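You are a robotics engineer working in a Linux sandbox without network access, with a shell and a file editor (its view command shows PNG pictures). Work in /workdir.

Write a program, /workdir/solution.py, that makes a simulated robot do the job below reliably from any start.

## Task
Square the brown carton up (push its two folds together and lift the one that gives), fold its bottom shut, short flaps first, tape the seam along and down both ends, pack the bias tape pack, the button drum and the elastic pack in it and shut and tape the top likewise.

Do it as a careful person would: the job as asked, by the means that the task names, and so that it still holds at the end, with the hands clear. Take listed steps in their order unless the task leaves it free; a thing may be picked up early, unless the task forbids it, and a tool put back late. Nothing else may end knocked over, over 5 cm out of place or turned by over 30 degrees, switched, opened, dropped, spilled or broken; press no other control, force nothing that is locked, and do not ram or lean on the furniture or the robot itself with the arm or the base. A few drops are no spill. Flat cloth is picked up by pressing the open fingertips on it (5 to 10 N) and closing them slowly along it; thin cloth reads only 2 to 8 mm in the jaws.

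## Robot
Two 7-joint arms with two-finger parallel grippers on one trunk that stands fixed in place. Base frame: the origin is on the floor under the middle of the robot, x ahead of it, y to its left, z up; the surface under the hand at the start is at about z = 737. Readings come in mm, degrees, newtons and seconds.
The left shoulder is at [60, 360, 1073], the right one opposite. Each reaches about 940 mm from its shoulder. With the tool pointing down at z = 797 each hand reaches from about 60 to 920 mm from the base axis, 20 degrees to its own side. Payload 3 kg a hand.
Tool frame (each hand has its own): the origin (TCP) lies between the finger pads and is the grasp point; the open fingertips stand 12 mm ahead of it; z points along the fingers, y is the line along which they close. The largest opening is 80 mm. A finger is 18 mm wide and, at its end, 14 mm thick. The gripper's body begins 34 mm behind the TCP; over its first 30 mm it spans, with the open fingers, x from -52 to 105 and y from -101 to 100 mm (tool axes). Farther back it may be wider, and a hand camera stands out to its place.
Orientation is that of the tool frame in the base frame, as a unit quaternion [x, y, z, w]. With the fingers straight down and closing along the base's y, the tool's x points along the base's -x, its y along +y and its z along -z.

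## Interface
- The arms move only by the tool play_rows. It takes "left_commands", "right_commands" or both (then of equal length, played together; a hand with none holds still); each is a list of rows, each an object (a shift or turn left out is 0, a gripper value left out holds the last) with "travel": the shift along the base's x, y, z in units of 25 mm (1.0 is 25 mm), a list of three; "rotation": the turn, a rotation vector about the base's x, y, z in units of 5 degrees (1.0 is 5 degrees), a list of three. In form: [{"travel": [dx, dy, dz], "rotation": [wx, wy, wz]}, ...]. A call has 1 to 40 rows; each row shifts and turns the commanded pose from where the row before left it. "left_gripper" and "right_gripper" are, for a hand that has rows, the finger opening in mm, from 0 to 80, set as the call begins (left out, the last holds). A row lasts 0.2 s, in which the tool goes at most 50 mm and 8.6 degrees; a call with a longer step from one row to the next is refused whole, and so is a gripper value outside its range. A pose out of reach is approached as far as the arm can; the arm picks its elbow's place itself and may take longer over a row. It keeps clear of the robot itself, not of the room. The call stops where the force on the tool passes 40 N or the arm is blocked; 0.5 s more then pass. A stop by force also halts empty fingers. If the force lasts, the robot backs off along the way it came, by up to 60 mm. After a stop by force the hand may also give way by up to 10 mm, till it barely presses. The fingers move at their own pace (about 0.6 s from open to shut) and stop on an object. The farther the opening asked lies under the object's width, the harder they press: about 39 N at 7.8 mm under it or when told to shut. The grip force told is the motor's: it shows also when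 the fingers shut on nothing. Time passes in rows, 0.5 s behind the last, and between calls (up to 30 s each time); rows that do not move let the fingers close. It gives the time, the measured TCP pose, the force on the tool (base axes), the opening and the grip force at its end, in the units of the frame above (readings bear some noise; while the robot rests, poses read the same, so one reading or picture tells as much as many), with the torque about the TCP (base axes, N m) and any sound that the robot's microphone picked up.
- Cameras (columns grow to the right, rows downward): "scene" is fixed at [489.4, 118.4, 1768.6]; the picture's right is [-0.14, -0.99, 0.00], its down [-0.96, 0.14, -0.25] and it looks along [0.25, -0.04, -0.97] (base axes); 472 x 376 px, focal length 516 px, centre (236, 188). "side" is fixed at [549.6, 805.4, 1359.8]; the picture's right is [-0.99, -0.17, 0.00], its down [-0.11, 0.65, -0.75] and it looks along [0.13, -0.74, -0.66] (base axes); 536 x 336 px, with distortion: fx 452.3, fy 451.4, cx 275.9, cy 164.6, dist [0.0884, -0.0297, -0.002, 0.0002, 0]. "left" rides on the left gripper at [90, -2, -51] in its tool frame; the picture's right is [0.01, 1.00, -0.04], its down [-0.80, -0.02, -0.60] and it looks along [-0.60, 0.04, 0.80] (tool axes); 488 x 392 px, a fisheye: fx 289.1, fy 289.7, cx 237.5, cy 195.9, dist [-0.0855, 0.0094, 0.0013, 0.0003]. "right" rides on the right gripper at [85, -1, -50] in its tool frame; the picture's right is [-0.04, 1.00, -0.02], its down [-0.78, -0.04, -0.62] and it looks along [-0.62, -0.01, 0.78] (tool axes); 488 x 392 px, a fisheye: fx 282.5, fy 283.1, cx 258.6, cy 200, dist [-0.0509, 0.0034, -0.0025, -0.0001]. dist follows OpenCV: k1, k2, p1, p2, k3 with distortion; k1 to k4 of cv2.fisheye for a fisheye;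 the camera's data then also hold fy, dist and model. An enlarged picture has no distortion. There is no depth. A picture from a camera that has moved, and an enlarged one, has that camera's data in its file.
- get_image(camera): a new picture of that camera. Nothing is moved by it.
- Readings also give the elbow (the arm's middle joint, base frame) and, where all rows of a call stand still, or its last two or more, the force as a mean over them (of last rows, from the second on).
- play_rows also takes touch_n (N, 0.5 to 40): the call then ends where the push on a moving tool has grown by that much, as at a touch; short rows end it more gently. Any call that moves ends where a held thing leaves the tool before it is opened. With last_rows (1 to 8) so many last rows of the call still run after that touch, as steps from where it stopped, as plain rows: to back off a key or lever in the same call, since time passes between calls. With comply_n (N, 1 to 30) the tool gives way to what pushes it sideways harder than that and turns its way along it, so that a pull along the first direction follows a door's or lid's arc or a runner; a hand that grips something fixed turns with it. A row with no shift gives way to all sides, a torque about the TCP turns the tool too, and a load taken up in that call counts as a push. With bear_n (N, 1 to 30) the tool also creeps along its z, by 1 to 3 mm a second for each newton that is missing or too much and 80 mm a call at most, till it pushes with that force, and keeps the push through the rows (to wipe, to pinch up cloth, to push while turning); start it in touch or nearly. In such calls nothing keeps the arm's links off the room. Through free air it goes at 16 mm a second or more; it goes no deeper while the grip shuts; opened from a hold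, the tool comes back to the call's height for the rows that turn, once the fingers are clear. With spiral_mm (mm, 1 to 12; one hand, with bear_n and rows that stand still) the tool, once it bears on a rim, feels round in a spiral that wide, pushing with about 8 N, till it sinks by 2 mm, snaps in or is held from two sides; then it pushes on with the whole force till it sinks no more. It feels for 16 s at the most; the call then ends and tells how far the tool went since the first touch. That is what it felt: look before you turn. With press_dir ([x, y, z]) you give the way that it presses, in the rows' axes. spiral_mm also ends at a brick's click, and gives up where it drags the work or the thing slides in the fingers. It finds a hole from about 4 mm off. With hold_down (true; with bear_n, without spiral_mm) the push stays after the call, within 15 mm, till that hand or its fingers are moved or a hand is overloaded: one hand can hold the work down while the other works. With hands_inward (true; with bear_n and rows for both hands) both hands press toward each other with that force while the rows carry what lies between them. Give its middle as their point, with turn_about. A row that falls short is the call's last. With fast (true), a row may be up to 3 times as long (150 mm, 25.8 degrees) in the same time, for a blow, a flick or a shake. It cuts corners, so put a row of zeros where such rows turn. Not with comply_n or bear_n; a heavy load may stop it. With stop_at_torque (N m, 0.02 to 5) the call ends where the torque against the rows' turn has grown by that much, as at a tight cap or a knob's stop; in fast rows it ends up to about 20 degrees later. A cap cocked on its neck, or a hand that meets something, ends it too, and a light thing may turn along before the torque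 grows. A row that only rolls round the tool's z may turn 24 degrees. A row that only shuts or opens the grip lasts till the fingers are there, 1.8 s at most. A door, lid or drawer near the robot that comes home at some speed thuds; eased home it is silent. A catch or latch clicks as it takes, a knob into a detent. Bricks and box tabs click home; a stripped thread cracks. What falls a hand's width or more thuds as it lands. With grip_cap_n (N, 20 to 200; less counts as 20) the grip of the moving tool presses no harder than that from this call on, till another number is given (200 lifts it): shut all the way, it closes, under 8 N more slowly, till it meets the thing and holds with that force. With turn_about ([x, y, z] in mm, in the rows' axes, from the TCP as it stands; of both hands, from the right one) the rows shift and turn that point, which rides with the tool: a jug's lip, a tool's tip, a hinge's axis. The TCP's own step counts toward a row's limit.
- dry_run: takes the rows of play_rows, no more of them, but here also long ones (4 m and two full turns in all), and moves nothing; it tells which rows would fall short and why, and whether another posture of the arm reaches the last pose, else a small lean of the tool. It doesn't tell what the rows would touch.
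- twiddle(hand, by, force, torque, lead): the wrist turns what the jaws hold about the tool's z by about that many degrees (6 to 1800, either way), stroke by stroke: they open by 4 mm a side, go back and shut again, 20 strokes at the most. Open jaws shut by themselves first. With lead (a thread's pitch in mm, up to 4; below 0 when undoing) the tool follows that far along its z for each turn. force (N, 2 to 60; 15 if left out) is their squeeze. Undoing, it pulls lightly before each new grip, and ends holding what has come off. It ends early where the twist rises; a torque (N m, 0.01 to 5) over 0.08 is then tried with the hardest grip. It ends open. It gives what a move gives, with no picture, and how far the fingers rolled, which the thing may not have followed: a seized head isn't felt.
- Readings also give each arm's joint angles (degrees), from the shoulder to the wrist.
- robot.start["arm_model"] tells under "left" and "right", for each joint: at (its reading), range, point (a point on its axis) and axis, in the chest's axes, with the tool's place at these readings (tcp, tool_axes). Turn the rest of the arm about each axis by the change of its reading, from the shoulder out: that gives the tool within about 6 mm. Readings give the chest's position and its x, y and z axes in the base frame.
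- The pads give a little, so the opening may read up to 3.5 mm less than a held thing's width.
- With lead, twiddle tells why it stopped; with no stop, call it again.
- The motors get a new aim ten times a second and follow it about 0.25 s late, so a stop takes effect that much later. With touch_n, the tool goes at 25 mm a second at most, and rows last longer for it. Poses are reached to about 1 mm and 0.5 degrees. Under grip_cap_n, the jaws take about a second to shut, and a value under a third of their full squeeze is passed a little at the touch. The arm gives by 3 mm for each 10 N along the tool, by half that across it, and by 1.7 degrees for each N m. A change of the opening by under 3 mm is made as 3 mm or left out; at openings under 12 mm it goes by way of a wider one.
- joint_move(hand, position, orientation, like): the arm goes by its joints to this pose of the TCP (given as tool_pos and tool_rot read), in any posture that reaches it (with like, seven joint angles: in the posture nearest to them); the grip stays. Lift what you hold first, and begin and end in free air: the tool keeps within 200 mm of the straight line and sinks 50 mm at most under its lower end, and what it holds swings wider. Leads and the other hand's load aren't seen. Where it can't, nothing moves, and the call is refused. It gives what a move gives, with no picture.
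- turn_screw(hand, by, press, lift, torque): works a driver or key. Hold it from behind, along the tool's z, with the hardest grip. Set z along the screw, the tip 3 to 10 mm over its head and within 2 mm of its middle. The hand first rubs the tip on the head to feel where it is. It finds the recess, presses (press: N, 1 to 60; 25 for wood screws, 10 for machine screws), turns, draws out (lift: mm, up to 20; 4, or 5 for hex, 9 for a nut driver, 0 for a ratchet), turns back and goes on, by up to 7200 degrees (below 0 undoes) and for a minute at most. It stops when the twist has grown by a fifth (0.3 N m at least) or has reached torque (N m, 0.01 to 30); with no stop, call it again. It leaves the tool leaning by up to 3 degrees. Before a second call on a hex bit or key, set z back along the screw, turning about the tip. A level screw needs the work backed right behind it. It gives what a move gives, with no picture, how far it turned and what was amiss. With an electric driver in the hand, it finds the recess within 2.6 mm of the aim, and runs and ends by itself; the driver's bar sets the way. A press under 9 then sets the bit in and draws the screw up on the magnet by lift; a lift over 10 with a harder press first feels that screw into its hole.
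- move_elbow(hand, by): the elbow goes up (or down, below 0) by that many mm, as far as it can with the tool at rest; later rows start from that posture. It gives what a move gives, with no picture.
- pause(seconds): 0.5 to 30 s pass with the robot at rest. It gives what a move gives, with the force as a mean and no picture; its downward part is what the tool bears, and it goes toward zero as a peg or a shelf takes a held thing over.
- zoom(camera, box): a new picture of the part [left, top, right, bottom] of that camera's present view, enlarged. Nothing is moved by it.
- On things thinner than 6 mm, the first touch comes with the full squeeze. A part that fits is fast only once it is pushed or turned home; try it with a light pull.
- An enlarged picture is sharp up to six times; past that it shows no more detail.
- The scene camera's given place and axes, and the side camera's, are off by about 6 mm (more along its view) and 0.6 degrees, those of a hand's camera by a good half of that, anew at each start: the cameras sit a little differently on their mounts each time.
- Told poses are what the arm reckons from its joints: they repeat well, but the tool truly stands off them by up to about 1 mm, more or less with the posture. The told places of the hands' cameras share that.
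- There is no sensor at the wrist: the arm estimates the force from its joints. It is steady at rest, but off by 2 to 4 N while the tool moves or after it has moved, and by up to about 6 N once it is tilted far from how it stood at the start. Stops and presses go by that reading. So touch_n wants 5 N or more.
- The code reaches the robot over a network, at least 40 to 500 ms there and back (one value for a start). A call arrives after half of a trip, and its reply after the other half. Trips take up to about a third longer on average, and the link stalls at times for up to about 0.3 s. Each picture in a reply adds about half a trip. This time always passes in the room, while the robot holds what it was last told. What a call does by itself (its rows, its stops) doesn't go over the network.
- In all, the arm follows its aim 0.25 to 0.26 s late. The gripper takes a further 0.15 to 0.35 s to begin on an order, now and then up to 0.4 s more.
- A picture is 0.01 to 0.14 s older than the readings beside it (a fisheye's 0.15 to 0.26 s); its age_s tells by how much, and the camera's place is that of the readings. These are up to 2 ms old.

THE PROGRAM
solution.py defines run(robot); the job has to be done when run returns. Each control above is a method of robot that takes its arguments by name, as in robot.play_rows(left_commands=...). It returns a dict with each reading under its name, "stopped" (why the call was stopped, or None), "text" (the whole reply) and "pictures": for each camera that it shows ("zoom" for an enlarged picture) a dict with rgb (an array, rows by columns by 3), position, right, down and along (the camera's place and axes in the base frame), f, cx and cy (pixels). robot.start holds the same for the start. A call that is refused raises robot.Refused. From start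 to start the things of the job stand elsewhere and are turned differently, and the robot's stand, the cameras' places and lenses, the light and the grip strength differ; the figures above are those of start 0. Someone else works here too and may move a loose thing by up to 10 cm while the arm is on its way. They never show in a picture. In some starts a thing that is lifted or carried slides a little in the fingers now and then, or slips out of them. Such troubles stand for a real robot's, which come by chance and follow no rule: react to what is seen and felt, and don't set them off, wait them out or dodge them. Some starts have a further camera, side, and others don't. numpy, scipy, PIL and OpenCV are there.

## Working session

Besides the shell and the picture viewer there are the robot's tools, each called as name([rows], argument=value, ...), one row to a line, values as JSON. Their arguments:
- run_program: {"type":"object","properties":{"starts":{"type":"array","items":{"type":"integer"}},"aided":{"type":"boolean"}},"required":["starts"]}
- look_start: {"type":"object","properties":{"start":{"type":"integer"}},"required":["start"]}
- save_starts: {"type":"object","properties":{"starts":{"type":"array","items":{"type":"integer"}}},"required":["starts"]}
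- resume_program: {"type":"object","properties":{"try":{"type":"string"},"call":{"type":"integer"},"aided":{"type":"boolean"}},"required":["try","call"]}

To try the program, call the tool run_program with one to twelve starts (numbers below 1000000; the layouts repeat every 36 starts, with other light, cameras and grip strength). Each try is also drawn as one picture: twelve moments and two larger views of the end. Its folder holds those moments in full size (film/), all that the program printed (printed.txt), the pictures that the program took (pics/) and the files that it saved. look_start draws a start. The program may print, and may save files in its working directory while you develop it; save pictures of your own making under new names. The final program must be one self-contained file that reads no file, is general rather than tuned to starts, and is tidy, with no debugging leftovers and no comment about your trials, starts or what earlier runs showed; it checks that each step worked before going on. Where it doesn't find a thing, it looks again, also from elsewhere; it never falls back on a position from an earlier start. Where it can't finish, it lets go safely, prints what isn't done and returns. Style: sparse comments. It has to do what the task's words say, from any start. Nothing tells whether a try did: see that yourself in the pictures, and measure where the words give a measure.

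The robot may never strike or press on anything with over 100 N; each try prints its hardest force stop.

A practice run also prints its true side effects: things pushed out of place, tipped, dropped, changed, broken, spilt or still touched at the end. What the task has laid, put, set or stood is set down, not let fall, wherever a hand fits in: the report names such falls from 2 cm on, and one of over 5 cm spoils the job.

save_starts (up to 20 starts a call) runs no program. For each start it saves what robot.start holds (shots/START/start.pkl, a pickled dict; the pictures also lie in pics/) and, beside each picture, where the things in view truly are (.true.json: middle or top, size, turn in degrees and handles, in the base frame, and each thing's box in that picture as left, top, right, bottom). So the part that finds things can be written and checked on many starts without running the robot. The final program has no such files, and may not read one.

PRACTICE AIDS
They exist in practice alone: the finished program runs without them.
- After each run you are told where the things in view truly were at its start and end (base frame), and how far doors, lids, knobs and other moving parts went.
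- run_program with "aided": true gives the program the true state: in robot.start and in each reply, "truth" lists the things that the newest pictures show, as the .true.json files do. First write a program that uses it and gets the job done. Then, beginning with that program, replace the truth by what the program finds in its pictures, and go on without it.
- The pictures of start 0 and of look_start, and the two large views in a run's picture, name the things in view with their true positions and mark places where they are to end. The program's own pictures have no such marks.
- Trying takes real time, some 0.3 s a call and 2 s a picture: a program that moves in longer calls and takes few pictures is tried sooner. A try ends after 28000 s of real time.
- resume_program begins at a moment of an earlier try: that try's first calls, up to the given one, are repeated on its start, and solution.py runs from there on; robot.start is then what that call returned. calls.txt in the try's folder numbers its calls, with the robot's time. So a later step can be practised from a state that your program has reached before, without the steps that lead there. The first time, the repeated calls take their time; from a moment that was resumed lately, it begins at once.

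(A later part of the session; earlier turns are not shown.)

```bash
cd /workdir; cat src/10_math* src/20_view* src/30_find* src/35_carton*
```

```text
"""Erect a flat carton, tape its bottom, pack three things in it and tape its top."""
import itertools

import cv2
import numpy as np
from scipy import ndimage, optimize
from scipy.spatial.transform import Rotation

HANDS = ('left', 'right')
X, Y, Z = np.eye(3)


class Failed(Exception):
    """A step did not work."""


class Slipped(Failed):
    """What a hand held has left it."""


def vec(*a):
    return np.array(a, float)


def norm(v):
    return float(np.linalg.norm(v))


def unit(v):
    v = np.asarray(v, float)
    return v / (np.linalg.norm(v, axis=-1, keepdims=True) + 1e-12)


def cos(deg):
    return np.cos(np.radians(deg))


def sin(deg):
    return np.sin(np.radians(deg))


def wrap(deg, period=360):
    return (deg + period / 2) % period - period / 2


def rot(axis, deg):
    x, y, z = unit(axis)
    k = np.array([[0, -z, y], [z, 0, -x], [-y, x, 0]])
    return np.eye(3) + sin(deg) * k + (1 - cos(deg)) * k @ k


def rotvec(m):
    return np.degrees(Rotation.from_matrix(m).as_rotvec())


def aim(z, x):
    """Tool orientation with the fingers along z and the camera's side toward x."""
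    z = unit(z)
    x = unit(x - z * (x @ z))
    return np.column_stack([x, np.cross(z, x), z])


def down(yaw):
    return rot(Z, yaw) @ aim(-Z, -X)


def ramp(a, lo, hi):
    return np.clip((a - lo) / (hi - lo), 0, 1)


def block(xs, ys, zs):
    return np.array(list(itertools.product(xs, ys, zs)), float)


def disc(x, y, radius, zs, n=20):
    return np.array([(x + radius * cos(a), y + radius * sin(a), z) for a in np.arange(n) * 360 / n for z in zs])


class Frame:
    """A place and a turn about the vertical; u and v are its level axes."""

    def __init__(self, x, y, yaw, z):
        self.origin, self.yaw, self.axes = vec(x, y, z), float(yaw), rot(Z, yaw)
        self.u, self.v = self.axes[:, 0], self.axes[:, 1]
        self.state = vec(x, y, yaw, z)

    def __call__(self, u, v, w):
        return self.place(vec(u, v, w))

    def at(self, z):
        return Frame(*self.state[:3], z)

    def place(self, points):
        return points @ self.axes.T + self.origin

    def local(self, points):
        return (points - self.origin) @ self.axes


class View:
    """One picture with its camera's geometry and its colours freed of the camera's cast."""

    def __init__(self, pic, tone=None):
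        self.pic = pic
        self.eye = vec(*pic['position'])
        self.axes = np.array([pic[k] for k in ('right', 'down', 'along')], float)
        rgb = cv2.GaussianBlur(np.asarray(pic['rgb'], np.float32), (0, 0), 0.7) + 8
        hue = np.log(rgb[..., :2] / rgb[..., 1:])
        self.tone = tone or self.find_tone(rgb, hue)
        white, gain = self.tone
        a, b = np.moveaxis((hue - white) * gain, -1, 0)
        light = rgb.mean(2)
        self.maps = {
            'light': np.minimum(light / light.mean(), 1.2),
            'dark': ramp(light / light.mean(), 0.75, 0.3),
            'table': ramp(-a, 0.04, 0.12) * ramp(b, 0.0, 0.06),
            'card': ramp(a, -0.16, 0.06) * ramp(b, 0.12, 0.24) * ramp(a, 0.5, 0.35),
            'red': ramp(a - 0.6 * np.abs(b - 0.1), 0.1, 0.4),
            'teal': ramp(-a - 1.5 * np.abs(b + 0.03), -0.02, 0.2),
            'purple': ramp(a - 1.5 * b, 0.05, 0.35) * ramp(-b, -0.03, 0.06) * ramp(a, -0.05, 0.03),
            'orange': ramp(a, 0.11, 0.3) * ramp(b, 0.15, 0.35),
        }
        for kind in ('teal', 'purple', 'orange'):
            self.maps[kind] = cv2.morphologyEx(self.maps[kind], cv2.MORPH_CLOSE, np.ones((7, 7)))

    @staticmethod
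    def find_tone(rgb, hue):
        def mode(values, guess, radius):
            for k in (2.5, 1.5, 1, 1):
                near = values[np.linalg.norm(values - guess, axis=1) < radius * k]
                guess = np.median(near, 0) if len(near) > 50 else guess
            return guess

        low = rgb.min(2)
        white = mode(hue[(low > np.percentile(low, 90)) & (rgb.max(2) < 258)], vec(0, 0.03), 0.07)
        green = mode(hue.reshape(-1, 2) - white, vec(-0.24, 0.2), 0.09)
        return white, np.clip(0.27 / norm(green), 0.75, 1.3)

    def pixels(self, points):
        c = self.pic
        x, y, z = np.moveaxis((points - self.eye) @ self.axes.T, -1, 0)
        r = np.hypot(x, y) + 1e-9
        k = list(c.get('dist', ())) + [0] * 5
        if c.get('model') == 'fisheye':
            t = np.minimum(np.arctan2(r, z), 1.6)
            bent = t * (1 + k[0] * t**2 + k[1] * t**4 + k[2] * t**6 + k[3] * t**8)
        else:
            t = np.minimum(r / np.maximum(z, 1e-6), 1.2)
            bent = t * (1 + k[0] * t**2 + k[1] * t**4)
        return c['cx'] + c['f'] * bent * x / r, c['cy'] + c.get('fy', c['f']) * bent * y / r

    def read(self, kind, points):
        """A colour map's values where these points show; nan outside the picture."""
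        col, row = self.pixels(points)
        return ndimage.map_coordinates(self.maps[kind], [row - 0.5, col - 0.5], order=1, cval=np.nan)

    def outline(self, corners):
        """The ends of the edges that bound a convex solid in this picture."""
        rays = corners - self.eye
        basis = aim(rays.mean(0), self.axes[0])
        seen = rays @ basis
        hull = cv2.convexHull((1000 * seen[:, :2] / np.maximum(seen[:, 2:], 1)).astype(np.float32), returnPoints=False)
        return corners[hull[:, 0]], corners[np.roll(hull[:, 0], -1)]

    def contrast(self, kind, a, b, width):
        """How much more of a colour lies just inside these edges than just outside."""
        if not len(a):
            return 0.0
        n = max(2, 72 // len(a))
        on = a[:, None] + (b - a)[:, None] * ((np.arange(n) + 0.5) / n)[:, None]
        span = np.cross(unit(b - self.eye), unit(a - self.eye))
        out = unit(span)[:, None, None] * (width * vec(0.2, 0.5, 1))[:, None]
        inner, outer = self.read(kind, np.array([on[:, :, None] - out, on[:, :, None] + out]))
        return float(np.average(np.nan_to_num(inner - outer).mean((1, 2)), weights=np.linalg.norm(span, axis=1) + 1e-9))


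def climb(score, start, scales, widths):
    """Maximise score(state, width), coarse to fine; entries with a scale of zero stay."""
    state = vec(*start)
    moves = np.array([m for m in np.diag(vec(*scales)) if m.any()])
    simplex = np.vstack([np.zeros(len(moves)), 0.5 * np.eye(len(moves))])
    for width in widths:
        best = optimize.minimize(lambda x: -score(state + width * x @ moves, width), simplex[0], method='Nelder-Mead',
                                 options={'initial_simplex': simplex, 'xatol': 0.04, 'fatol': 1, 'maxfev': 300})
        state = state + width * best.x @ moves
    return state, -best.fun


def camera_shift(shots):
    """How far a hand's camera sits from its told place (tool axes), judged by its dark finger pads."""
    def score(shift, width):
        total = 0
        for view, pos, turn, opening in shots:
            lines = [vec((8.3, 1.5, 11), (8.3, 9.3, 11), (8.3, 9.3, -4.1), (-5, 9.3, -4.1)) + Y * opening / 2]
            lines.append(lines[0][::-1] * vec(1, -1, 1))
            lines = (np.array(lines) - shift) @ turn.T + pos
            total += view.contrast('dark', lines[:, :-1].reshape(-1, 3), lines[:, 1:].reshape(-1, 3), width)
        return total

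    steps = range(-12, 13, 3)
    starts = [max(block([x], steps, steps), key=lambda s: score(s, 3)) for x in range(-10, 11, 4)]
    return max((climb(score, start, (2, 1, 1), (3, 1.5)) for start in starts), key=lambda f: f[1])[0]


def fit_solids(views, kind, solids, start, scales, widths):
    """Fit the outlines of solids(state) to a colour; gives the state and the mean contrast."""
    def score(state, width):
        return np.mean([v.contrast(kind, *v.outline(s), width) for s in solids(state) for v in views])

    return climb(score, start, scales, widths)


CELL = 4
PLAN = np.stack(np.meshgrid(np.arange(160, 1060, CELL), np.arange(-640, 860, CELL), [0.0], indexing='ij'), -1)[:, :, 0]


def from_above(views, kind, z):
    """A colour as each view shows it on the level z; nan where the view has nothing."""
    return np.array([v.read(kind, PLAN + Z * z) for v in views], np.float32)


def blend(maps):
    return np.nansum(maps, 0) / np.maximum(np.isfinite(maps).sum(0), 1).astype(np.float32)


def search(inside, outside, distance, reach, rim, yaws):
    """The place and turn at which a shape, given by its signed distance, best fits two plan maps."""
    steps = np.arange(-reach // CELL, reach // CELL + 1) * CELL
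    found = []
    for yaw in yaws:
        d = distance(*(block(steps, steps, [0]) @ rot(Z, yaw)).T[:2]).reshape(len(steps), -1)
        core, ring = np.float32(d < 0), np.float32((d > CELL) & (d < rim))
        fit = cv2.filter2D(inside, -1, core / core.sum(), borderType=cv2.BORDER_CONSTANT)
        fit *= cv2.filter2D(outside, -1, ring / ring.sum(), borderType=cv2.BORDER_CONSTANT)
        at = np.unravel_index(fit.argmax(), fit.shape)
        found.append((fit[at], *PLAN[at][:2], yaw))
    return max(found)


FLAT = block((-183.5, 183.5), (-126.5, 126.5), (0, 11))


def fit_flat(views, guess, free_height=False, widths=(24, 10, 5)):
    state, quality = fit_solids(views, 'card', lambda s: [Frame(*s).place(FLAT)], guess.state, (1, 1, 0.3, free_height), widths)
    return Frame(*state) if quality > 0.25 and abs(state[3] - guess.origin[2]) < 16 else None


def find_flat(views, z):
    """The flat carton, with u toward the fold that gives."""
    card, table = (blend(from_above(views, kind, z + 8)) for kind in ('card', 'table'))
    quality, *state = search(card, table, lambda u, v: np.maximum(abs(u) - 187, abs(v) - 127), 260, 30, range(0, 180, 6))
    flat = fit_flat(views, Frame(*state, z), widths=(30, 20)) if quality > 0.3 else None
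    if flat is None:
        return None

    def slots(side):
        across = block(side * np.arange(22, 53), [-115, -100, -85, -70, 70, 85, 100, 115], [9]).reshape(31, 8, 3)
        light = np.array([v.read('light', flat.place(across)) for v in views])
        return np.nansum(np.median(light, 1) - light.min(1))

    return flat if slots(-1) > slots(1) else Frame(*(flat.state + vec(0, 0, 180, 0)))


GUN_HANDLE = block((-111, 18), (-10.5, 10.5), (14, 44))
GUN_HUB = disc(76, 26, 37, [57])
GUN_ROLLER = vec(183, -32.5, 29)


def find_gun(views, z):
    """The tape gun: the origin lies under the grip on its handle, u points to its head."""
    red = blend(from_above(views, 'red', z + 44))
    quality, *state = search(red, 1 - red, lambda u, v: np.minimum(np.maximum(abs(u + 49) - 63, abs(v) - 12),
                                                                  np.hypot(u - 76, v - 26) - 37), 160, 30, range(-180, 180, 6))
    state, contrast = fit_solids(views, 'red', lambda s: [Frame(*s).place(GUN_HANDLE), Frame(*s).place(GUN_HUB)],
                                 (*state, z), (1, 1, 0.5, 0), (24, 16, 10, 6, 3))
    return Frame(*state) if quality > 0.35 and contrast > 0.3 else None


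def brick(*size):
    """A box on each of its faces, the largest first."""
    return [block((-size[a] / 2, size[a] / 2), (-size[b] / 2, size[b] / 2), (0, size[c])) for a, b, c in ((0, 1, 2), (0, 2, 1), (1, 2, 0))]


GOODS = {
    'bias tape pack': ('teal', brick(70, 45, 30)),
    'button drum': ('purple', [disc(0, 0, 24.5, (0, 32)), disc(0, 24.5, 24.5, (-16, 16))[:, (0, 2, 1)]]),
    'elastic pack': ('orange', brick(60, 40, 28)),
}


def spot_goods(view, name, z, near, within):
    """The rough place of one of the goods, by its colour."""
    colour = blend(from_above([view], GOODS[name][0], z + 30))
    region = np.float32(np.linalg.norm((PLAN - near)[..., :2], axis=2) < within)
    quality, x, y, _ = search(colour * region, (1 - colour)**2,
                              lambda u, v: np.interp(np.hypot(u, v), (0, 26, 55, 99), (-9, 0, CELL, 48)), 84, 30, [0])
    return vec(x, y, z) if quality > 0.12 else None


def fit_goods(views, name, spot, tumbled):
    """The foot and the turn of one of the goods, and its shape as it lies."""
    kind, shapes = GOODS[name]
    around = np.nanmean(views[-1].read('table', spot + disc(0, 0, 55, [0], 36)))
    foot = spot[2] + (0 if around > 0.75 else 11)

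    def fit(shape, state, free_size, widths):
        length, width, _ = np.ptp(shape, axis=0)
        return fit_solids(views, kind, lambda s: [Frame(*s[:3], foot).place(shape * (1 + 0.08 * np.tanh(s[3])))],
                          state, (1, 1, 3 * (length > width + 5), 0.3 * free_size), widths)

    found, best = None, 0.25
    for shape in shapes if tumbled else shapes[:1]:
        state, _ = max((fit(shape, (*spot[:2], yaw, 0), False, (12, 6)) for yaw in range(0, 180, 45)), key=lambda f: f[1])
        state, quality = fit(shape, state, True, (5, 3))
        if quality > best:
            found, best = (Frame(*state[:3], foot), shape * (1 + 0.08 * np.tanh(state[3]))), quality + 0.02
    return found
def tube(angle):
    """The corners of the carton lying on a long wall, opened by this angle, in the flat carton's frame."""
    low = block((-183.5 - 5 * sin(angle), 33.5 + 5 * sin(angle)), (-126.5, 126.5), (0, 7))
    return np.vstack([low, low + 150 * vec(cos(angle), 0, sin(angle))])


def fit_tube(views, guess):
    """The frame of the lying carton and how far it is open."""
    state, quality = max((fit_solids(views, 'card', lambda s: [Frame(*s[:4]).place(tube(np.clip(s[4], 0, 130)))],
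                                     (*guess.state, angle), (1, 1, 0.3, 0, 0.6), (30, 14, 6, 4))
                          for angle in (10, 75)), key=lambda f: f[1])
    return (Frame(*state[:4]), state[4]) if quality > 0.25 else (None, 0)


def fit_box(views, guess, table, spread=24):
    """The frame of the standing carton, from its foot and its upright edges, and how far it is out of square."""
    height = guess.origin[2] - table
    shape = block((-113.5, 113.5), (-78.5, 78.5), (-height, 0))

    def score(state, width):
        corners = Frame(*state[:4]).place(shape + np.outer(shape[:, 1], (sin(state[4]), cos(state[4]) - 1, 0)))
        total = 0
        for view in views:
            a, b = view.outline(corners)
            low = np.minimum(a[:, 2], b[:, 2]) < table + 1
            total += view.contrast('card', a[low], b[low], width)
        return total / len(views)

    steps, turns = np.arange(-spread, spread + 1, 24), np.arange(-spread // 3, spread // 3 + 1, 8)
    starts = [vec(*guess.state, 0) + vec(*shift, 0, 0) for shift in block(steps, steps, turns)]
    state, _ = climb(score, max(starts, key=lambda s: score(s, 26)), (1, 1, 0.4, 0, 0), (20,))
    state, quality = climb(score, state, (1, 1, 0.4, 0, 0.6), (10, 5, 3))
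    return (Frame(*state[:4]), state[4]) if quality > 0.3 else (None, 0)


def patch(u0, u1, v0, v1):
    return block(np.linspace(u0, u1, int((u1 - u0) / 25) + 2), np.linspace(v0, v1, int((v1 - v0) / 25) + 2), [0])


class Bench:
    """The table's near edge and the room between the things on it; the carton counts as room."""

    def __init__(self, views, flat, gun):
        free = np.nan_to_num(from_above(views, 'table', flat.origin[2])).max(0) > 0.5
        free |= (abs(flat.local(PLAN))[..., :2] < (194, 136)).all(-1)
        free = ndimage.median_filter(free, 9)
        ys = np.flatnonzero(abs(PLAN[0, :, 1] - 100) < 340)[::6]
        x, y = PLAN[free[:, ys].argmax(0), ys, :2].T
        self.slope = np.median((x[10:] - x[:-10]) / (y[10:] - y[:-10]))
        self.edge = np.median(x - self.slope * y)
        free |= self.inset(PLAN) < 30
        free &= ~(abs(gun.local(PLAN) - X * 40)[..., :2] < (158, 22)).all(-1)
        self.gaps = CELL * (ndimage.distance_transform_edt(free) - ndimage.distance_transform_edt(~free))

    def inset(self, points):
        return points[..., 0] - self.edge - self.slope * points[..., 1]

    def room(self, points):
        cells = np.moveaxis((points - PLAN[0, 0])[..., :2] / CELL, -1, 0)
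        return ndimage.map_coordinates(self.gaps, cells, order=1, mode='nearest')

    def crowding(self, points, margin):
        return (np.maximum(margin - self.room(points), 0)**2).sum(-1)

    def spot(self, footprint, wish, xs, ys, yaws, inset):
        """The place nearest to the wish at which a footprint has room."""
        def cost(frame):
            off = (frame.state - wish.state) * vec(1, 1, 4, 0)
            return self.crowding(frame.place(footprint), 20) + off @ off / 30 + 50 * max(inset - self.inset(frame.origin), 0)**2

        return min((Frame(*s, wish.origin[2]) for s in block(xs, ys, yaws)), key=cost)

    def route(self, flat, goal):
        """Frames through which the flat carton can slide to the goal."""
        a, b = flat.state, goal.state.copy()
        b[2] = a[2] + wrap(b[2] - a[2])
        rim = patch(-187, 187, -127, 127)
        rim = rim[(abs(rim[:, :2]) > (186, 126)).any(1)]

        def path(x, y, early, late):
            vias = [vec(x, y, a[2] + (b[2] - a[2]) * k, a[3]) for k in (early, late)]
            return [Frame(*s) for p, q in zip([a, *vias], [*vias, b]) for s in np.linspace(p, q, 7)[1:]]

        def cost(frames):
            places = np.array([f.place(rim) for f in [flat, *frames]])
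            overhang = np.maximum(85 - self.inset(np.array([f.origin for f in frames])), 0)
            return self.crowding(places, 20).sum() / 5 + 5 * overhang @ overhang + np.linalg.norm(np.diff(places, axis=0), axis=2).mean(1).sum()

        vias = block(np.arange(-45, 140, 30) + b[0], np.arange(-90, 91, 30) + (a[1] + b[1]) / 2, [0])[:, :2]
        direct = path(*(a + b)[:2] / 2, 0.5, 0.5)
        return min([direct] + [path(*via, *turns) for via in vias for turns in ((0, 1), (0.5, 0.5), (0, 0.5))], key=cost)
```

```bash
cd /workdir; cat src/55_fold* src/65_pack*; cat dev.py; cat sm.sh lg.sh
```

```text
    def flap(self, side, along, angle, radius, off=0):
        """A point off the outer face of a flap that is turned inward by this angle, and that face's normal."""
        box = self.box
        out = {'left': -box.u, 'right': box.u, 'near': -box.v, 'far': box.v}[side]
        crease = box(0, along, 0) + 112 * out if side in HANDS else box(along, 0, 4) + 77 * out
        normal = out * cos(angle) + Z * sin(angle)
        return crease + (Z * cos(angle) - out * sin(angle)) * radius + normal * (2 + off), normal

    def raised(self, pose, height=300):
        return vec(*pose[0][:2], max(pose[0][2], self.table + height)), pose[1]

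    def pinch(self, hand):
        if not 1.5 < self.rig.grip(hand, 0, grip_cap_n=200) < 7:
            self.rig.grip(hand, 40)
            raise Failed('the fingers missed the flap')

    def fold_short_flaps(self, far_angle):
        """Fold each short flap against the other hand, and tip the far long flap over them so that they stay down."""
        rig, box = self.rig, self.box
        level, steep = aim(box.u * cos(12) - Z * sin(12), Z), aim(-Z, -box.v)

        def left(angle, radius, off=0):
            return self.flap('left', -38, angle, radius, off)[0] - level @ vec(-9, 0, 12), level

        def right(angle, radius, off=0):
            return self.flap('right', -38, angle, radius, off)[0] + box.u * 33.5 + Z * TIP, steep

        def end(angle, along=-93, off=0):
            point, normal = self.flap('far', along, angle, 58, off - 2)
            return point, rot(normal, 10) @ aim(box.u, np.cross(box.u, normal))

        def far(angle, off=0):
            return touching(*self.flap('far', 70, angle, 44 / sin(angle), off), steep, 80)

        self.travel([self.raised(left(0, 0, 90), 320), self.raised(right(0, 0, 90), 320)])
        rig.both((left(0, 0, 40), right(0, 62, 40)), (left(0, 0, 10), right(0, 62, 12)), opening=(0, 40), step=25)
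        rig.both(*((left(0, 0, 3), right(*p)) for p in ((0, 62), (15, 60), (30, 58), (45, 58), (60, 60), (75, 62), (90, 62, -5))), step=8)
        rig.move('left', left(0, 10, 14), left(0, 62, 14), step=20)
        rig.move('left', *(left(*p) for p in ((0, 62), (15, 59), (30, 56), (45, 50), (60, 42), (75, 36), (90, 33, -10))), step=8)
        rig.move('right', (box(80, -38, 19), steep), (box(35, -38, 20), steep), step=8)
        rig.grip('right', 80)
        rig.move('right', (box(0, -38, 22), steep), (box(0, -38, 12.5), steep), step=8)
        if rig.force('right')[2] > 20:
            raise Failed('the short flaps do not go down')
        rig.move('left', (box(-100, -38, 30), level), (box(-170, -38, 45), level), step=15)
        rig.move('left', end(far_angle, -160), opening=64)
        rig.move('left', end(far_angle), step=12)
        self.pinch('left')
        rig.move('left', *map(end, np.linspace(far_angle, 60, 10)[1:]), turn=6)
        rig.move('right', (box(0, -38, 72), steep), (box(70, 42, 72), steep), far(60, 2), step=18)
        rig.move('left', end(60, off=7), opening=22, still=3)
        rig.move('left', end(60, -160, 7), step=15)
        rig.move('right', far(75), far(90), far(90, -6), step=6, still=2)
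        rig.move('left', self.raised(end(0, -260)))
        if far_angle:
            self.press_far_flap(-92)
        rig.move('right', (box(70, 36, 60), steep), (box(95, 36, 104), steep), step=20)
        self.take_near_flap()

    def on_far_flap(self, along, radius, off):
        box = self.box
        return touching(*self.flap('far', along, 90, radius, off), aim(box.u * 0.14 - box.v * sin(35) - Z * cos(35), -box.u))

    def press_far_flap(self, along):
        rig, on = self.rig, self.on_far_flap
        rig.swing('left', self.raised(on(along - 78, 0, 0)))
        rig.move('left', on(along - 18, 20, 95), on(along, 28, 78), opening=0)
        rig.move('left', on(along, 45, -6), step=4)

    def take_near_flap(self):
        turn = aim(-Z, self.box.u)
        self.rig.move('right', (self.box(78, -77, 106), turn), opening=44)
        self.rig.move('right', (self.box(78, -77, 66), turn), step=10)
        self.pinch('right')

    def tow(self, goal, hands=('right',)):
        """Slide the carton to another place by the flap that the right hand holds."""
        start, end = self.box.state, goal.at(self.box.origin[2]).state
        end[2] = start[2] + wrap(end[2] - start[2])
        frames = [Frame(*s) for s in np.linspace(start, end, 9)[1:]]
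        held = {h: (self.box.local(self.rig.aims[h][0]), self.box.axes.T @ self.rig.aims[h][1]) for h in hands}
        self.rig.go(**{h: [(f.place(pos), f.axes @ turn) for f in frames] for h, (pos, turn) in held.items()}, turn=6.5)
        if self.rig.width('right') < 1.5:
            raise Slipped('the flap slipped from the fingers')
        self.box = frames[-1]

    def fold_long_flaps(self, far_held):
        """Turn the carton lengthwise and shut it; the right hand stays on the seam."""
        self.tow(self.tape_at, HANDS if far_held else ['right'])
        rig, box = self.rig, self.box
        aslant = unit(box.u - box.v)

        def near(angle, off=0):
            turn = aim(-aslant * sin(30) - Z * cos(30), aslant)
            return touching(*self.flap('near', 17, angle, 58 - angle / 9, off), turn, 80, -box.v)

        if far_held:
            rig.move('left', self.on_far_flap(-92, 45, 3), self.on_far_flap(-40, 45, 3), self.on_far_flap(-42, 45, -7), step=6)
        else:
            self.press_far_flap(-42)
        rig.grip('right', 80)
        rig.move('right', near(0, 15))
        rig.move('right', *map(near, range(0, 81, 20)), near(90, -9), step=8)
        if rig.pose('right')[0][2] > near(90, 6)[0][2]:
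            raise Failed('the long flaps do not lie flat')
        rig.nudge('left', 40 * (box.v + Z), step=15)

    def shove(self, goal):
        """Push the shut carton away along its seam, as far as a goal."""
        rig, box = self.rig, self.box
        way = box.local(goal.origin)[0]
        if way < 20:
            return

        def behind(u, w):
            return box(u - 123, 0, w), down(box.yaw)

        rig.go([(self.within_reach('left', box(way, 300, 130)), rig.aims['left'][1])], [behind(-22, 110), behind(-22, 45)], opening=80)
        rig.move('right', behind(-22, -14), behind(way, -14), behind(way - 12, -14), step=9)
        rig.move('right', behind(way - 12, 110))
        self.box = Frame(*box(way, 0, 0)[:2], *box.state[2:])

    def turn_over(self):
        """Tip the carton over twice between both hands, end over end."""
        self.shove(self.turn_at)
        self.see_box(self.box, self.box.yaw)
        rig, start, foot = self.rig, self.box.at(self.table), self.turn_at.at(self.table)

        def clamp(u, w, roll, gap=-6, pitch=0, at=foot):
            turns = [rot(at.u, s * pitch) @ aim(-s * at.v, rot(at.v, roll) @ Z) for s in (1, -1)]
            return [touching(at(u, s * (79 + gap), w), s * at.v, turn, 50) for s, turn in zip((1, -1), turns)]

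        self.travel(clamp(0, 300, -35, 90, at=start))
        rig.both(clamp(-45, 210, -35, 25, at=start), clamp(-45, 135, -35, 18, at=start), opening=50, step=30)
        self.squeeze(clamp(-45, 135, -35, at=start))
        rig.both(clamp(-45, 222, -35, at=start), clamp(25, 222, 55), clamp(25, 172, 55), step=18)
        rig.both(clamp(25, 158, 55), step=3)
        rig.both(clamp(25, 159, 55, 20), step=8)
        rig.both(clamp(-20, 159, -17, 20), clamp(-20, 159, -90, 20))
        self.squeeze(clamp(-20, 159, -90))
        rig.both(clamp(-20, 198, -90), clamp(45, 198, 0), clamp(45, 150, 0), clamp(45, 104, 0, pitch=6), step=18)
        rig.both(clamp(45, 87, 0, pitch=6), step=3)
        rig.both(clamp(45, 89, 0, 15, 6), step=8)
        rig.both(clamp(45, 200, 0, 30, 6), clamp(0, 300, 0, 90, 6))
        self.see_box(foot.at(self.table + RIM_UPRIGHT), foot.yaw)

    def open_wide(self):
        """Bend the far flap outward to let the hand's camera by, and turn the carton crosswise for packing."""
        rig, box = self.rig, self.box

        def inside(angle, off=0, radius=58):
            point, normal = self.flap('far', -25, -angle, radius, -4 - off)
            return touching(point, -normal, aim(-box.v * sin(10) - Z * cos(10), box.v))

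        rig.move('right', self.raised((box(78, -77, 0), aim(-Z, box.u)), 260))
        self.take_near_flap()
        rig.move('left', inside(0, 10, 150), inside(0, 10, 95), opening=60)
        rig.move('left', inside(0, 10), *map(inside, (20, 45, 70, 90, 110, 130, 110, 90, 70)), inside(60, 10, 100), step=9)
        rig.move('left', self.raised((self.fold_at(-235, 0, 0), down(-90))))
        self.tow(self.fold_at)
        rig.grip('right', 40)
        self.lift_hands()
        self.see_box(self.box, 0)
    def see_goods(self, name, views, near, within):
        spot = spot_goods(views[-1], name, self.table, near, within)
        found = None if spot is None else fit_goods(views, name, spot, name in self.tumbled)
        if found:
            self.goods[name] = found
        return found

    def find_goods(self, name):
        """Find one of the goods and those still to be packed after it; gives the picture that shows it."""
        rig, box = self.rig, self.box.at(self.table)
        for pose in ((vec(430, -250, self.table + 350), down(25)), (box(0, 10, 330), down(0) @ rot(Y, 22)),
                     (vec(560, -180, self.table + 330), down(60)), (vec(400, -60, self.table + 380), down(-30) @ rot(Y, 15))):
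            self.veer('right', pose)
            view = rig.look('right')
            if self.see_goods(name, [view], rig.arms['right'].shoulder, 890):
                for other in list(GOODS)[list(GOODS).index(name) + 1:]:
                    self.see_goods(other, [view], self.goods[name][0].origin, 230)
                return view
            self.tumbled.add(name)
        raise Failed(f'the {name} is not in sight')

    def goods_grasp(self, name):
        """The best pose that the right arm can take on one of the goods, its opening and its lean."""
        foot, shape = self.goods[name]
        length, width, height = np.ptp(shape, axis=0)
        others = np.vstack([f.place(patch(*np.sort(s, 0)[[0, -1], :2].T.ravel()) * (1 if len(s) == 8 else 0.85))
                            for n, (f, s) in self.goods.items() if n != name] + [-1000 * X])
        opening, away = min(width + 20, 80), unit((foot.origin - self.tape_at.origin) * Y)
        yaws = [(a + b, b) for a in (0, 180) for b in (0, -12, 12, -24, 24)] if length > width + 5 else [(a, 0) for a in range(0, 360, 15)]
        choices = []
        for (yaw, twist), lean, cant in itertools.product(yaws, (PACK_LEAN, 20, 33), (0, -8, 8)):
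            at = Frame(*foot.origin[:2], foot.yaw + yaw, foot.origin[2])
            point = foot(cos(yaw - twist) * min(length - width, 25) * 0.72 * (twist == 0 and length > 55), 0, height + 1 - lean / 8)
            turn = rot(at.u, cant) @ aim(at.u * sin(lean) - Z * cos(lean), at.u)
            near = abs((others - point) @ at.axes)
            tight = np.clip(np.minimum(20 - near[:, 0], opening / 2 + 20 - near[:, 1]), 0, 15).max() + self.intrusion((point, turn))
            low = abs(at.v @ away) * (8 - cant * np.sign(at.v @ away))
            cost = 8 * tight + 3 * low + abs(cant) + 2 * abs(twist) + 8 * (lean - PACK_LEAN) - 6 * at.u[0]
            choices.append((cost, (point, turn), min(opening + abs(twist) / 2, 80), lean))
        for _, pose, opening, lean in sorted(choices, key=lambda c: c[0]):
            if all(self.rig.arms['right'].posture(shifted(pose, Z * up))[1] > 9 for up in (0, 60)):
                return pose, opening, lean
        raise Failed(f'the {name} is out of reach')

    def pick(self, name, far_view):
        """Grip one of the goods and lift it; gives the hand's lean and where the hand is on it."""
        rig = self.rig
        for _ in range(4):
            before = self.goods[name][0].origin
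            pose, opening, _ = self.goods_grasp(name)
            self.veer('right', self.raised(pose, 240), opening=opening)
            for aside, up in ((0, 105), (90, 150), (-90, 150)):
                self.veer('right', shifted(pose, pose[1][:, 1] * aside + Z * up))
                if self.see_goods(name, [far_view] * (name in self.tumbled) + [rig.look('right')], before, 200):
                    break
            else:
                raise Failed(f'the {name} is no longer there')
            fine, opening, lean = self.goods_grasp(name)
            if norm(self.goods[name][0].origin - before) < 20:
                break
        self.veer('right', shifted(fine, Z * 90), opening=opening)
        rig.move('right', shifted(fine, Z * 32), step=20, still=1)
        if rig.move('right', fine, step=4, touch_n=9) and rig.pose('right')[0][2] > fine[0][2] + 4:
            raise Failed(f'the hand met something above the {name}')
        (foot, shape), at = self.goods[name], rig.pose('right')[0]
        if abs(rig.grip('right', 0, grip_cap_n=20) + 1.5 - np.ptp(shape[:, 1])) > 8:
            rig.grip('right', opening)
            raise Failed(f'the fingers missed the {name}')
        self.taken_at = rig.pose('right')
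        self.lift_hands(200 + np.ptp(shape[:, 2]), ['right'])
        return lean, norm((at - foot.origin)[:2]), at[2] - foot.origin[2]

    def set_down(self, pose, above, early=17):
        """Lower what the right hand holds from this far above a pose until it stands, at most so early, and let go."""
        rig = self.rig
        self.veer('right', self.raised(pose, rig.aims['right'][0][2] - self.table), step=35)
        rig.move('right', shifted(pose, Z * above), step=25, still=1)
        for push in (8, 10):
            if rig.width('right') < 15:
                raise Slipped('the hand is empty')
            if rig.pose('right')[0][2] > pose[0][2] + 14:
                rig.move('right', shifted(pose, -Z * 3), step=5, touch_n=push)
        if rig.pose('right')[0][2] > pose[0][2] + early:
            raise Failed('the hand met something on its way down')
        rig.grip('right', rig.width('right') + 14)
        self.taken_at = None
        self.lift_hands(230, ['right'])

    def put_back(self):
        self.lift_hands(250, ['right'])
        if self.taken_at and self.rig.width('right') > 15:
            self.set_down(self.taken_at, 40)
        self.taken_at = None

    def pack(self, name):
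        for _ in range(6):
            try:
                if self.stow(name):
                    del self.goods[name]
                    return self.see_box(self.box, 0)
            except Failed as trouble:
                print(f'Packing the {name} stopped:', trouble)
                if isinstance(trouble, Slipped) or 'missed' in str(trouble):
                    self.tumbled.add(name)
                self.put_back()
                self.see_box(self.box, 0)
        raise Failed(f'the {name} could not be packed')

    def stow(self, name):
        """Put one of the goods into the carton, or first nearer if it is far; tells whether it is in."""
        view, box = self.find_goods(name), self.box.at(self.table)
        if (abs(box.local(self.goods[name][0].origin)[:2]) < (105, 70)).all():
            return True
        lean, ahead, height = self.pick(name, view)
        if lean > PACK_LEAN:
            foot, (pos, turn) = self.goods[name][0], self.taken_at
            spot = self.bench.spot(patch(-45, 45, -45, 45), Frame(520, -220, 0, self.table), range(380, 641, 20),
                                   np.arange(-420, box.origin[1] - 240, 20), [0], 70)
            self.set_down((pos + spot.origin - foot.origin, turn), 40)
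            return False
        v, floor = PLACES[name]
        self.set_down((box(0, max(v + ahead, -6), floor + height), aim(box.v * sin(lean) - Z * cos(lean), box.v)),
                      185 - floor, 95 - floor - height)
        return True

    def let_go(self):
        """Lay down what the hands hold and take them clear."""
        rig = self.rig
        chores = [lambda: self.lift_hands(420, ['left']), self.return_gun] if self.hold else []
        chores += [self.put_back] if self.taken_at else []
        for chore in (*chores, *(lambda h=h: rig.grip(h, max(rig.width(h), 40)) for h in HANDS), lambda: self.lift_hands(340)):
            try:
                chore()
            except (Failed, rig.robot.Refused) as trouble:
                print('While letting go:', trouble)


# ---- development wrapper ----
import builtins, pickle, base64, zlib, sys, traceback, time
np.set_printoptions(precision=1, suppress=True, linewidth=200)
_log = open('log.txt', 'w'); _moves = open('moves.txt', 'w')
def _g(v, p='%.0f'): return ','.join(p % x for x in v)
class Spy:
    def __init__(s, robot, n=0):
        s.r = robot; s.start = robot.start; s.Refused = robot.Refused; s.n = n; s.T = {}; s.t = 0; s.take(robot.start); s.rig = None
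    def take(s, r):
        s.fresh = set(); s.t = r.get('time_s', s.t)
        for t in r.get('truth') or []: s.T[t['name']] = t; s.fresh.add(t['name'])
    def ang(s, n):
        n = 'brown carton ' + n
        return '%.0f' % s.T[n]['now'] if n in s.fresh else '?'
    def truth(s):
        if not s.fresh: return ''
        o = 'W%s B[%s] T[%s]' % (s.ang('left wall') if s.ang('left wall') != '?' else s.ang('right wall'), *[' '.join(s.ang('%s %s flap' % (a, e)) for a in ('left', 'right', 'front', 'back')) for e in ('bottom', 'top')])
        c = s.T['brown carton'] if 'brown carton' in s.fresh else None
        if c:
            a = c['yaw']
            if c['tilt'] < 30: o += ' flat %s y%.0f t%.0f' % (_g(vec(*c['centre']) + 75 * vec(cos(a), sin(a), 0)), a, c['tilt'])
            elif 'brown carton back wall' in s.fresh: o += ' box %s y%.0f t%.0f' % (_g((vec(*c['centre']) + s.T['brown carton back wall']['centre']) / 2), a, c['tilt'])
            else: o += ' front %s y%.0f t%.0f' % (_g(c['centre']), a, c['tilt'])
        return o
    def things(s):
        return ' | '.join('%s %s y%.0f t%.0f' % (n.split()[-2], _g(s.T[n]['centre']), s.T[n]['yaw'], s.T[n]['tilt']) for n in ('red tape gun', *GOODS) if n in s.fresh)
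    def inhand(s, r):
        if 'red tape gun' not in s.fresh or not 15 < r['left_grip_width'] < 40: return ''
        g = s.T['red tape gun']; P = vec(*r['left_tool_pos']); R = Rotation.from_quat(r['left_tool_rot']).as_matrix()
        c, h = (vec(*g['centre']) - P) @ R, (vec(*g['handles'][0]) - P) @ R
        return 'c%s h%s piv%.0f pry%.0f M%s' % (_g(c), _g(h), np.degrees(np.arctan2((c - h)[2], -(c - h)[0])), np.degrees(np.arcsin(unit(c - h)[1])), _g(vec(*r['left_ft_torque']) @ R * 100))
    def __getattr__(s, name):
        def call(**k):
            f = sys._getframe(1)
            while f and not (isinstance(f.f_locals.get('self'), Job) and f.f_code.co_name not in ('insist', 'travel')): f = f.f_back
            where = f.f_code.co_name if f else ''
            try: r = getattr(s.r, name)(**k)
            except s.Refused as e:
                print('REFUSED', where, name, e); raise
            s.n += 1; s.take(r)
            if 'left_tool_pos' in r:
                hs = ' '.join('%s %s F%s w%.0f' % (h[0].upper(), _g(r[h + '_tool_pos']), _g(r[h + '_wrist_force']), r[h + '_grip_width']) for h in HANDS)
                extra = ' | '.join(l for l in r['text'].split('\n') if not l.startswith(('left_', 'right_', 'left joints', 'right joints', 'time_s', 'chest', 'stops so far', 'hardest', 'truth')))
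                extra = extra.replace('the force on the tool changed by as much as was asked', 'touch').split('; the commanded')[0].split('(the readings')[0]
                if name != 'pause': builtins.print(s.n, where, hs, s.truth(), extra, '#', *[_g(r[h + '_joint angles']) for h in HANDS], '#', s.things(), '#', s.inhand(r), file=_moves, flush=True)
                if extra and name != 'pause' and not extra.rstrip().endswith(('touch', 'rip', 'snap')) and 'mean' not in extra: print('>>', where, extra)
            else: builtins.print(s.n, where, name, k.get('camera'), file=_moves, flush=True)
            return {k: v for k, v in r.items() if k != 'truth'}
        return call
def print(*a): builtins.print('[%d %.0fs]' % (_spy.n, _spy.t), *a, file=_log, flush=True)
def _show(x):
    if isinstance(x, Frame): return '(%s)' % _g(x.state, '%.1f')
    if isinstance(x, (tuple, list)): return ' '.join(map(_show, x))
    if isinstance(x, np.ndarray) and x.ndim == 2: return _g(np.ptp(x, axis=0))
    if isinstance(x, float): return '%.2f' % x
    return str(x).replace('\n', '')
def _trace(name):
    f = globals()[name]
    def g(*a, **k):
        r = f(*a, **k); print('  ', name, *[x for x in a if isinstance(x, str)], _show(r), '~', _spy.things() if 'g' in name.split('_')[1][0] else _spy.truth()); return r
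    globals()[name] = g
for _n in TRACE:
    if _n in globals(): _trace(_n)
_go = Rig.go
def _split(self, left=(), right=(), **k):
    f = sys._getframe(1)
    while f and f.f_code.co_name not in SPLIT: f = f.f_back
    n = max(len(left), len(right))
    if not f or n < 2: return _go(self, left, right, **k)
    for i in range(n):
        if _go(self, *[[p[min(i, len(p) - 1)]] if p else () for p in (left, right)], **k): return True
        k.pop('opening', None)
    return False
Rig.go = _split
def _pack(x):
    if isinstance(x, (Frame, Bench, Arm, Rig, Job)): return ('@' + type(x).__name__, {k: _pack(v) for k, v in x.__dict__.items() if k not in ('robot', 'now')})
    if isinstance(x, dict): return {k: _pack(v) for k, v in x.items()}
    if isinstance(x, (list, tuple)): return type(x)(_pack(v) for v in x)
    if isinstance(x, View): return None
    if isinstance(x, np.ndarray) and x.size > 9999: return x.round().astype(np.float32)
    return x
def _unpack(x):
    if isinstance(x, tuple) and len(x) == 2 and isinstance(x[0], str) and x[0][:1] == '@':
        o = object.__new__(globals()[x[0][1:]]); o.__dict__.update(_unpack(x[1])); return o
    if isinstance(x, dict): return {k: _unpack(v) for k, v in x.items()}
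    if isinstance(x, (list, tuple)): return type(x)(_unpack(v) for v in x)
    return x
def run(robot):
    global _spy
    if RESUME:
        first, n, state = pickle.loads(zlib.decompress(base64.b64decode(RESUME)))
        _spy = Spy(robot, n); old = _unpack(state); now = robot.start if 'left_tool_pos' in robot.start else _spy.pause(seconds=0.5)
        init = Rig.__init__; Rig.__init__ = lambda s, r: None; job = Job(_spy); job.__dict__.update(old.__dict__); job.rig.robot = _spy; job.rig.now = now
        for h in HANDS:
            if norm(job.rig.aims[h][0] - job.rig.pose(h)[0]) > 12: print('DIVERGED', h, job.rig.aims[h][0], job.rig.pose(h)[0]); job.rig.aims[h] = job.rig.pose(h)
    else:
        first = 0; _spy = Spy(robot); job = Job(_spy)
    t0 = time.time()
    for i, (name, step) in list(enumerate(job.steps()))[first:LAST]:
        try: step()
        except Exception as e:
            print('FAILED', i, name, repr(e), _spy.truth(), ' < '.join('%s:%d' % (f.name, f.lineno) for f in traceback.extract_tb(e.__traceback__)[:0:-1]))
            for c in ('scene', 'left', 'right'): _spy.get_image(camera=c)
            if LETGO: job.let_go()
            return
        print('done', i, name, _spy.truth(), _show([job.lay_at, job.fold_at, job.tape_at]) if i == 0 else '')
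        open('state_%d_%d.txt' % (i + 1, _spy.n), 'w').write(base64.b64encode(zlib.compress(pickle.dumps((i + 1, _spy.n, _pack(job))))).decode())
    try:
        if 'extra' in globals(): extra(job)
    except Exception: print(repr(sys.exc_info()[1]), [(f.name, f.lineno) for f in traceback.extract_tb(sys.exc_info()[2])])
    print('END real %.0f s' % (time.time() - t0))
G='FAILED\|top [0-9]\|heard\|>>\|stopped\|END\|REFUSED\|again' W=${W:-230} ./lg.sh $1 | sed -E 's/\(the readings are from after the stop\); the commanded pose is now the measured one//'
#!/bin/bash
# lg.sh [run-prefix] : logs of the last batch
p=${1:-$(ls runs | tail -1 | cut -c1-3)}
for d in runs/$p*; do echo "## $d"; grep -v "${X:-^$}" $d/log.txt | grep "${G:-.}" | cut -c1-${W:-190} | tail -${N:-60}; done; date
```

```bash
cd /workdir; cat lf.sh mv.sh; for d in runs/079* runs/080*; do echo $d; grep -n "tape_far_end\| roll \|run_gun" $d/moves.txt | grep -B1 -m1 tape_far_end | awk -F'#' '{print $2}' ; done; cat exp/flip.py | head -70
```

```text
f () 
{ 
    W=400 ./mv.sh $1 $2 $3 $4 | sed -E 's/ R [-0-9,]+ F[-0-9,]+ w[0-9]+//; s/W8[0-9] //; s/ T\[[^]]*\]//; s/ t90//; s/ [-0-9]+,[-0-9]+,[-0-9]+,[-0-9]+,[-0-9]+,[-0-9]+,[-0-9]+ #/ #/' | cut -c1-190
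}
f "$@"
#!/bin/bash
# mv.sh run from to [fields]
awk -v a=$2 -v b=$3 '$1>=a && $1<=b' runs/$1*/moves.txt | grep -v get_image | cut -d'#' -f${4:-1} | sed -E 's/-0([] ,])/0\1/g; s/ [BT]\[([01?] ?){4}\]//g; s/ B\[(90 ?|\? ?){4}\]//g' | cut -c1-${W:-200}
runs/079_start41
 -11,50,18,72,69,78,117 18,28,16,106,40,43,-101 
 -11,50,18,72,69,78,117 17,26,16,106,39,44,-100 
runs/079_start43
 -7,48,11,73,75,81,115 17,29,17,106,40,42,-102 
 -7,48,11,73,75,80,115 17,27,17,106,39,44,-100 
runs/079_start50
 -8,48,11,72,74,80,116 20,29,14,103,40,44,-101 
 -8,48,11,72,74,80,116 20,28,14,103,39,46,-99 
runs/080_start37
runs/080_start44
 -7,47,3,74,77,87,113 21,33,18,100,37,41,-96 
 -7,47,3,74,77,87,113 21,31,18,100,36,43,-94 
runs/080_start47
 -7,48,10,73,75,81,115 18,28,16,105,39,43,-100 
 -7,48,10,73,75,81,115 18,26,16,105,38,45,-99 
runs/080_start49
 -10,47,15,75,72,79,115 18,28,16,106,39,43,-101 
 -10,47,15,75,72,79,115 18,26,16,106,38,45,-99 
runs/080_start51
 -15,47,18,76,69,80,114 18,31,20,102,36,41,-95 
 -15,47,18,76,69,80,114 18,29,20,102,35,42,-94 
runs/080_start52
runs/080_start53
runs/080_start62

def true_gun():
    g = _spy.T['red tape gun']; c, h = vec(*g['centre']), vec(*g['handles'][0])
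    best = None
    for roll in range(0, 360, 30):
        def res(x):
            R = rot(Z, x[0]) @ rot(Y, x[1]) @ rot(X, x[2])
            return np.r_[R @ vec(89, 17.5, 0) - (c - h), np.degrees(np.arccos(R[2, 2] * .999999)) - g['tilt'], wrap(x[0] - g['yaw'])]
        r = optimize.least_squares(res, (g['yaw'], 0, roll + 1))
        if best is None or r.cost < best.cost: best = r
    x = best.x; R = rot(Z, x[0]) @ rot(Y, x[1]) @ rot(X, x[2])
    return h + R[:, 0] * 48, R, wrap(x)

def extra(job):
    rig, t = job.rig, job.table
    job.box = Frame(550, 0, 0, t + 173)
    rig.move('right', (vec(450, -300, t + 300), down(30)))
    home = Frame(520, 400, 0, t); data = []
    def shots(tag):
        rig.swing('left', (vec(430, 380, t + 380), down(0) @ rot(Y, 15))); vs = [rig.look('left'), rig.look('scene')]
        p, R, a = true_gun()
        job.veer('left', (vec(*p[:2], t + 200), down(-50))); vs.append(rig.look('left'))
        print(tag, 'gun', p - Z * t, a); data.append((tag, t, p, R, a, [v.pic for v in vs], [v.tone for v in vs], [v.eye for v in vs])); pickle.dump(data, open('gun.pkl', 'wb'))
        return p, R, a
    def rehome(p, R, a, flip):
        edge = 45 < abs(a[2]) < 135
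        tail = p - R[:, 0] * 84; tail[2] = max(tail[2] + 2, t + 15)
        u = rot(Z, a[0])[:, 0]; v = np.cross(Z, u)
        side = 0 if abs(wrap(a[0] + 50)) < 100 else 180
        pose = tail, rot(v, -20) @ down(a[0] + side)
        job.veer('left', shifted(pose, Z * 150), opening=56)
        rig.move('left', pose, step=15)
        print('grip', rig.grip('left', 0, grip_cap_n=20), rig.now['left_gripper_force'])
        for du, dz in ((30, 120), (110, 290)):
            rig.move('left', (tail + u * du + Z * dz, pose[1]), step=20)
            print('hang', true_gun()[2], (true_gun()[0] - rig.pose('left')[0]) @ true_gun()[1])
        turn = rot(home.v, -25) @ down(home.yaw + side + 180 * flip)
        job.veer('left', (home(70, 0, 320), turn), step=25, turn=6)
        print('over', true_gun()[2], (true_gun()[0] - rig.pose('left')[0]) @ true_gun()[1])
        for s in (60, 40, 20, 1):
            turn = rot(home.v, -s * 0.4) @ down(home.yaw + side + 180 * flip)
            rig.move('left', (home(185 - 275 * cos(s), 0, 29 + 275 * sin(s)), turn), step=15)
            if s == 1: print(s, rig.force('left'), true_gun()[2], (true_gun()[0] - rig.pose('left')[0]) @ true_gun()[1])
        if edge:
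            rig.move('left', (home(-90, 0, 55), rot(home.u, -np.sign(a[2]) * 45) @ turn), turn=5)
        rig.grip('left', 50); rig.nudge('left', -40 * rig.aims['left'][1][:, 2]); job.lift_hands(250, ['left'])
    p, R, a = shots('start')
    rehome(p, R, a, True); p, R, a = shots('flipped')
    rehome(p, R, a, abs(a[2]) > 135); p, R, a = shots('back')
    for w, steep in ((-55, 90), (20, 90), (-30, 60)):
        if abs(a[2]) > 20: break
        job.gun = Frame(*p[:2], a[0], t); job.hold = None
        job.veer('left', shifted(job.gun_grasp(job.gun), Z * 130), opening=56); job.grip_gun(); job.lift_hands(250, ['left'])
        job.roll((50, w, steep, 380), step=25, turn=6); rig.grip('left', 40); job.lift_hands(380, ['left'])
        for k in range(3):
            p, R, a = shots('drop%d' % k)
            if abs(a[2]) < 20 and abs(a[0]) < 50: break
            rehome(p, R, a, abs(a[2]) > 135)
```

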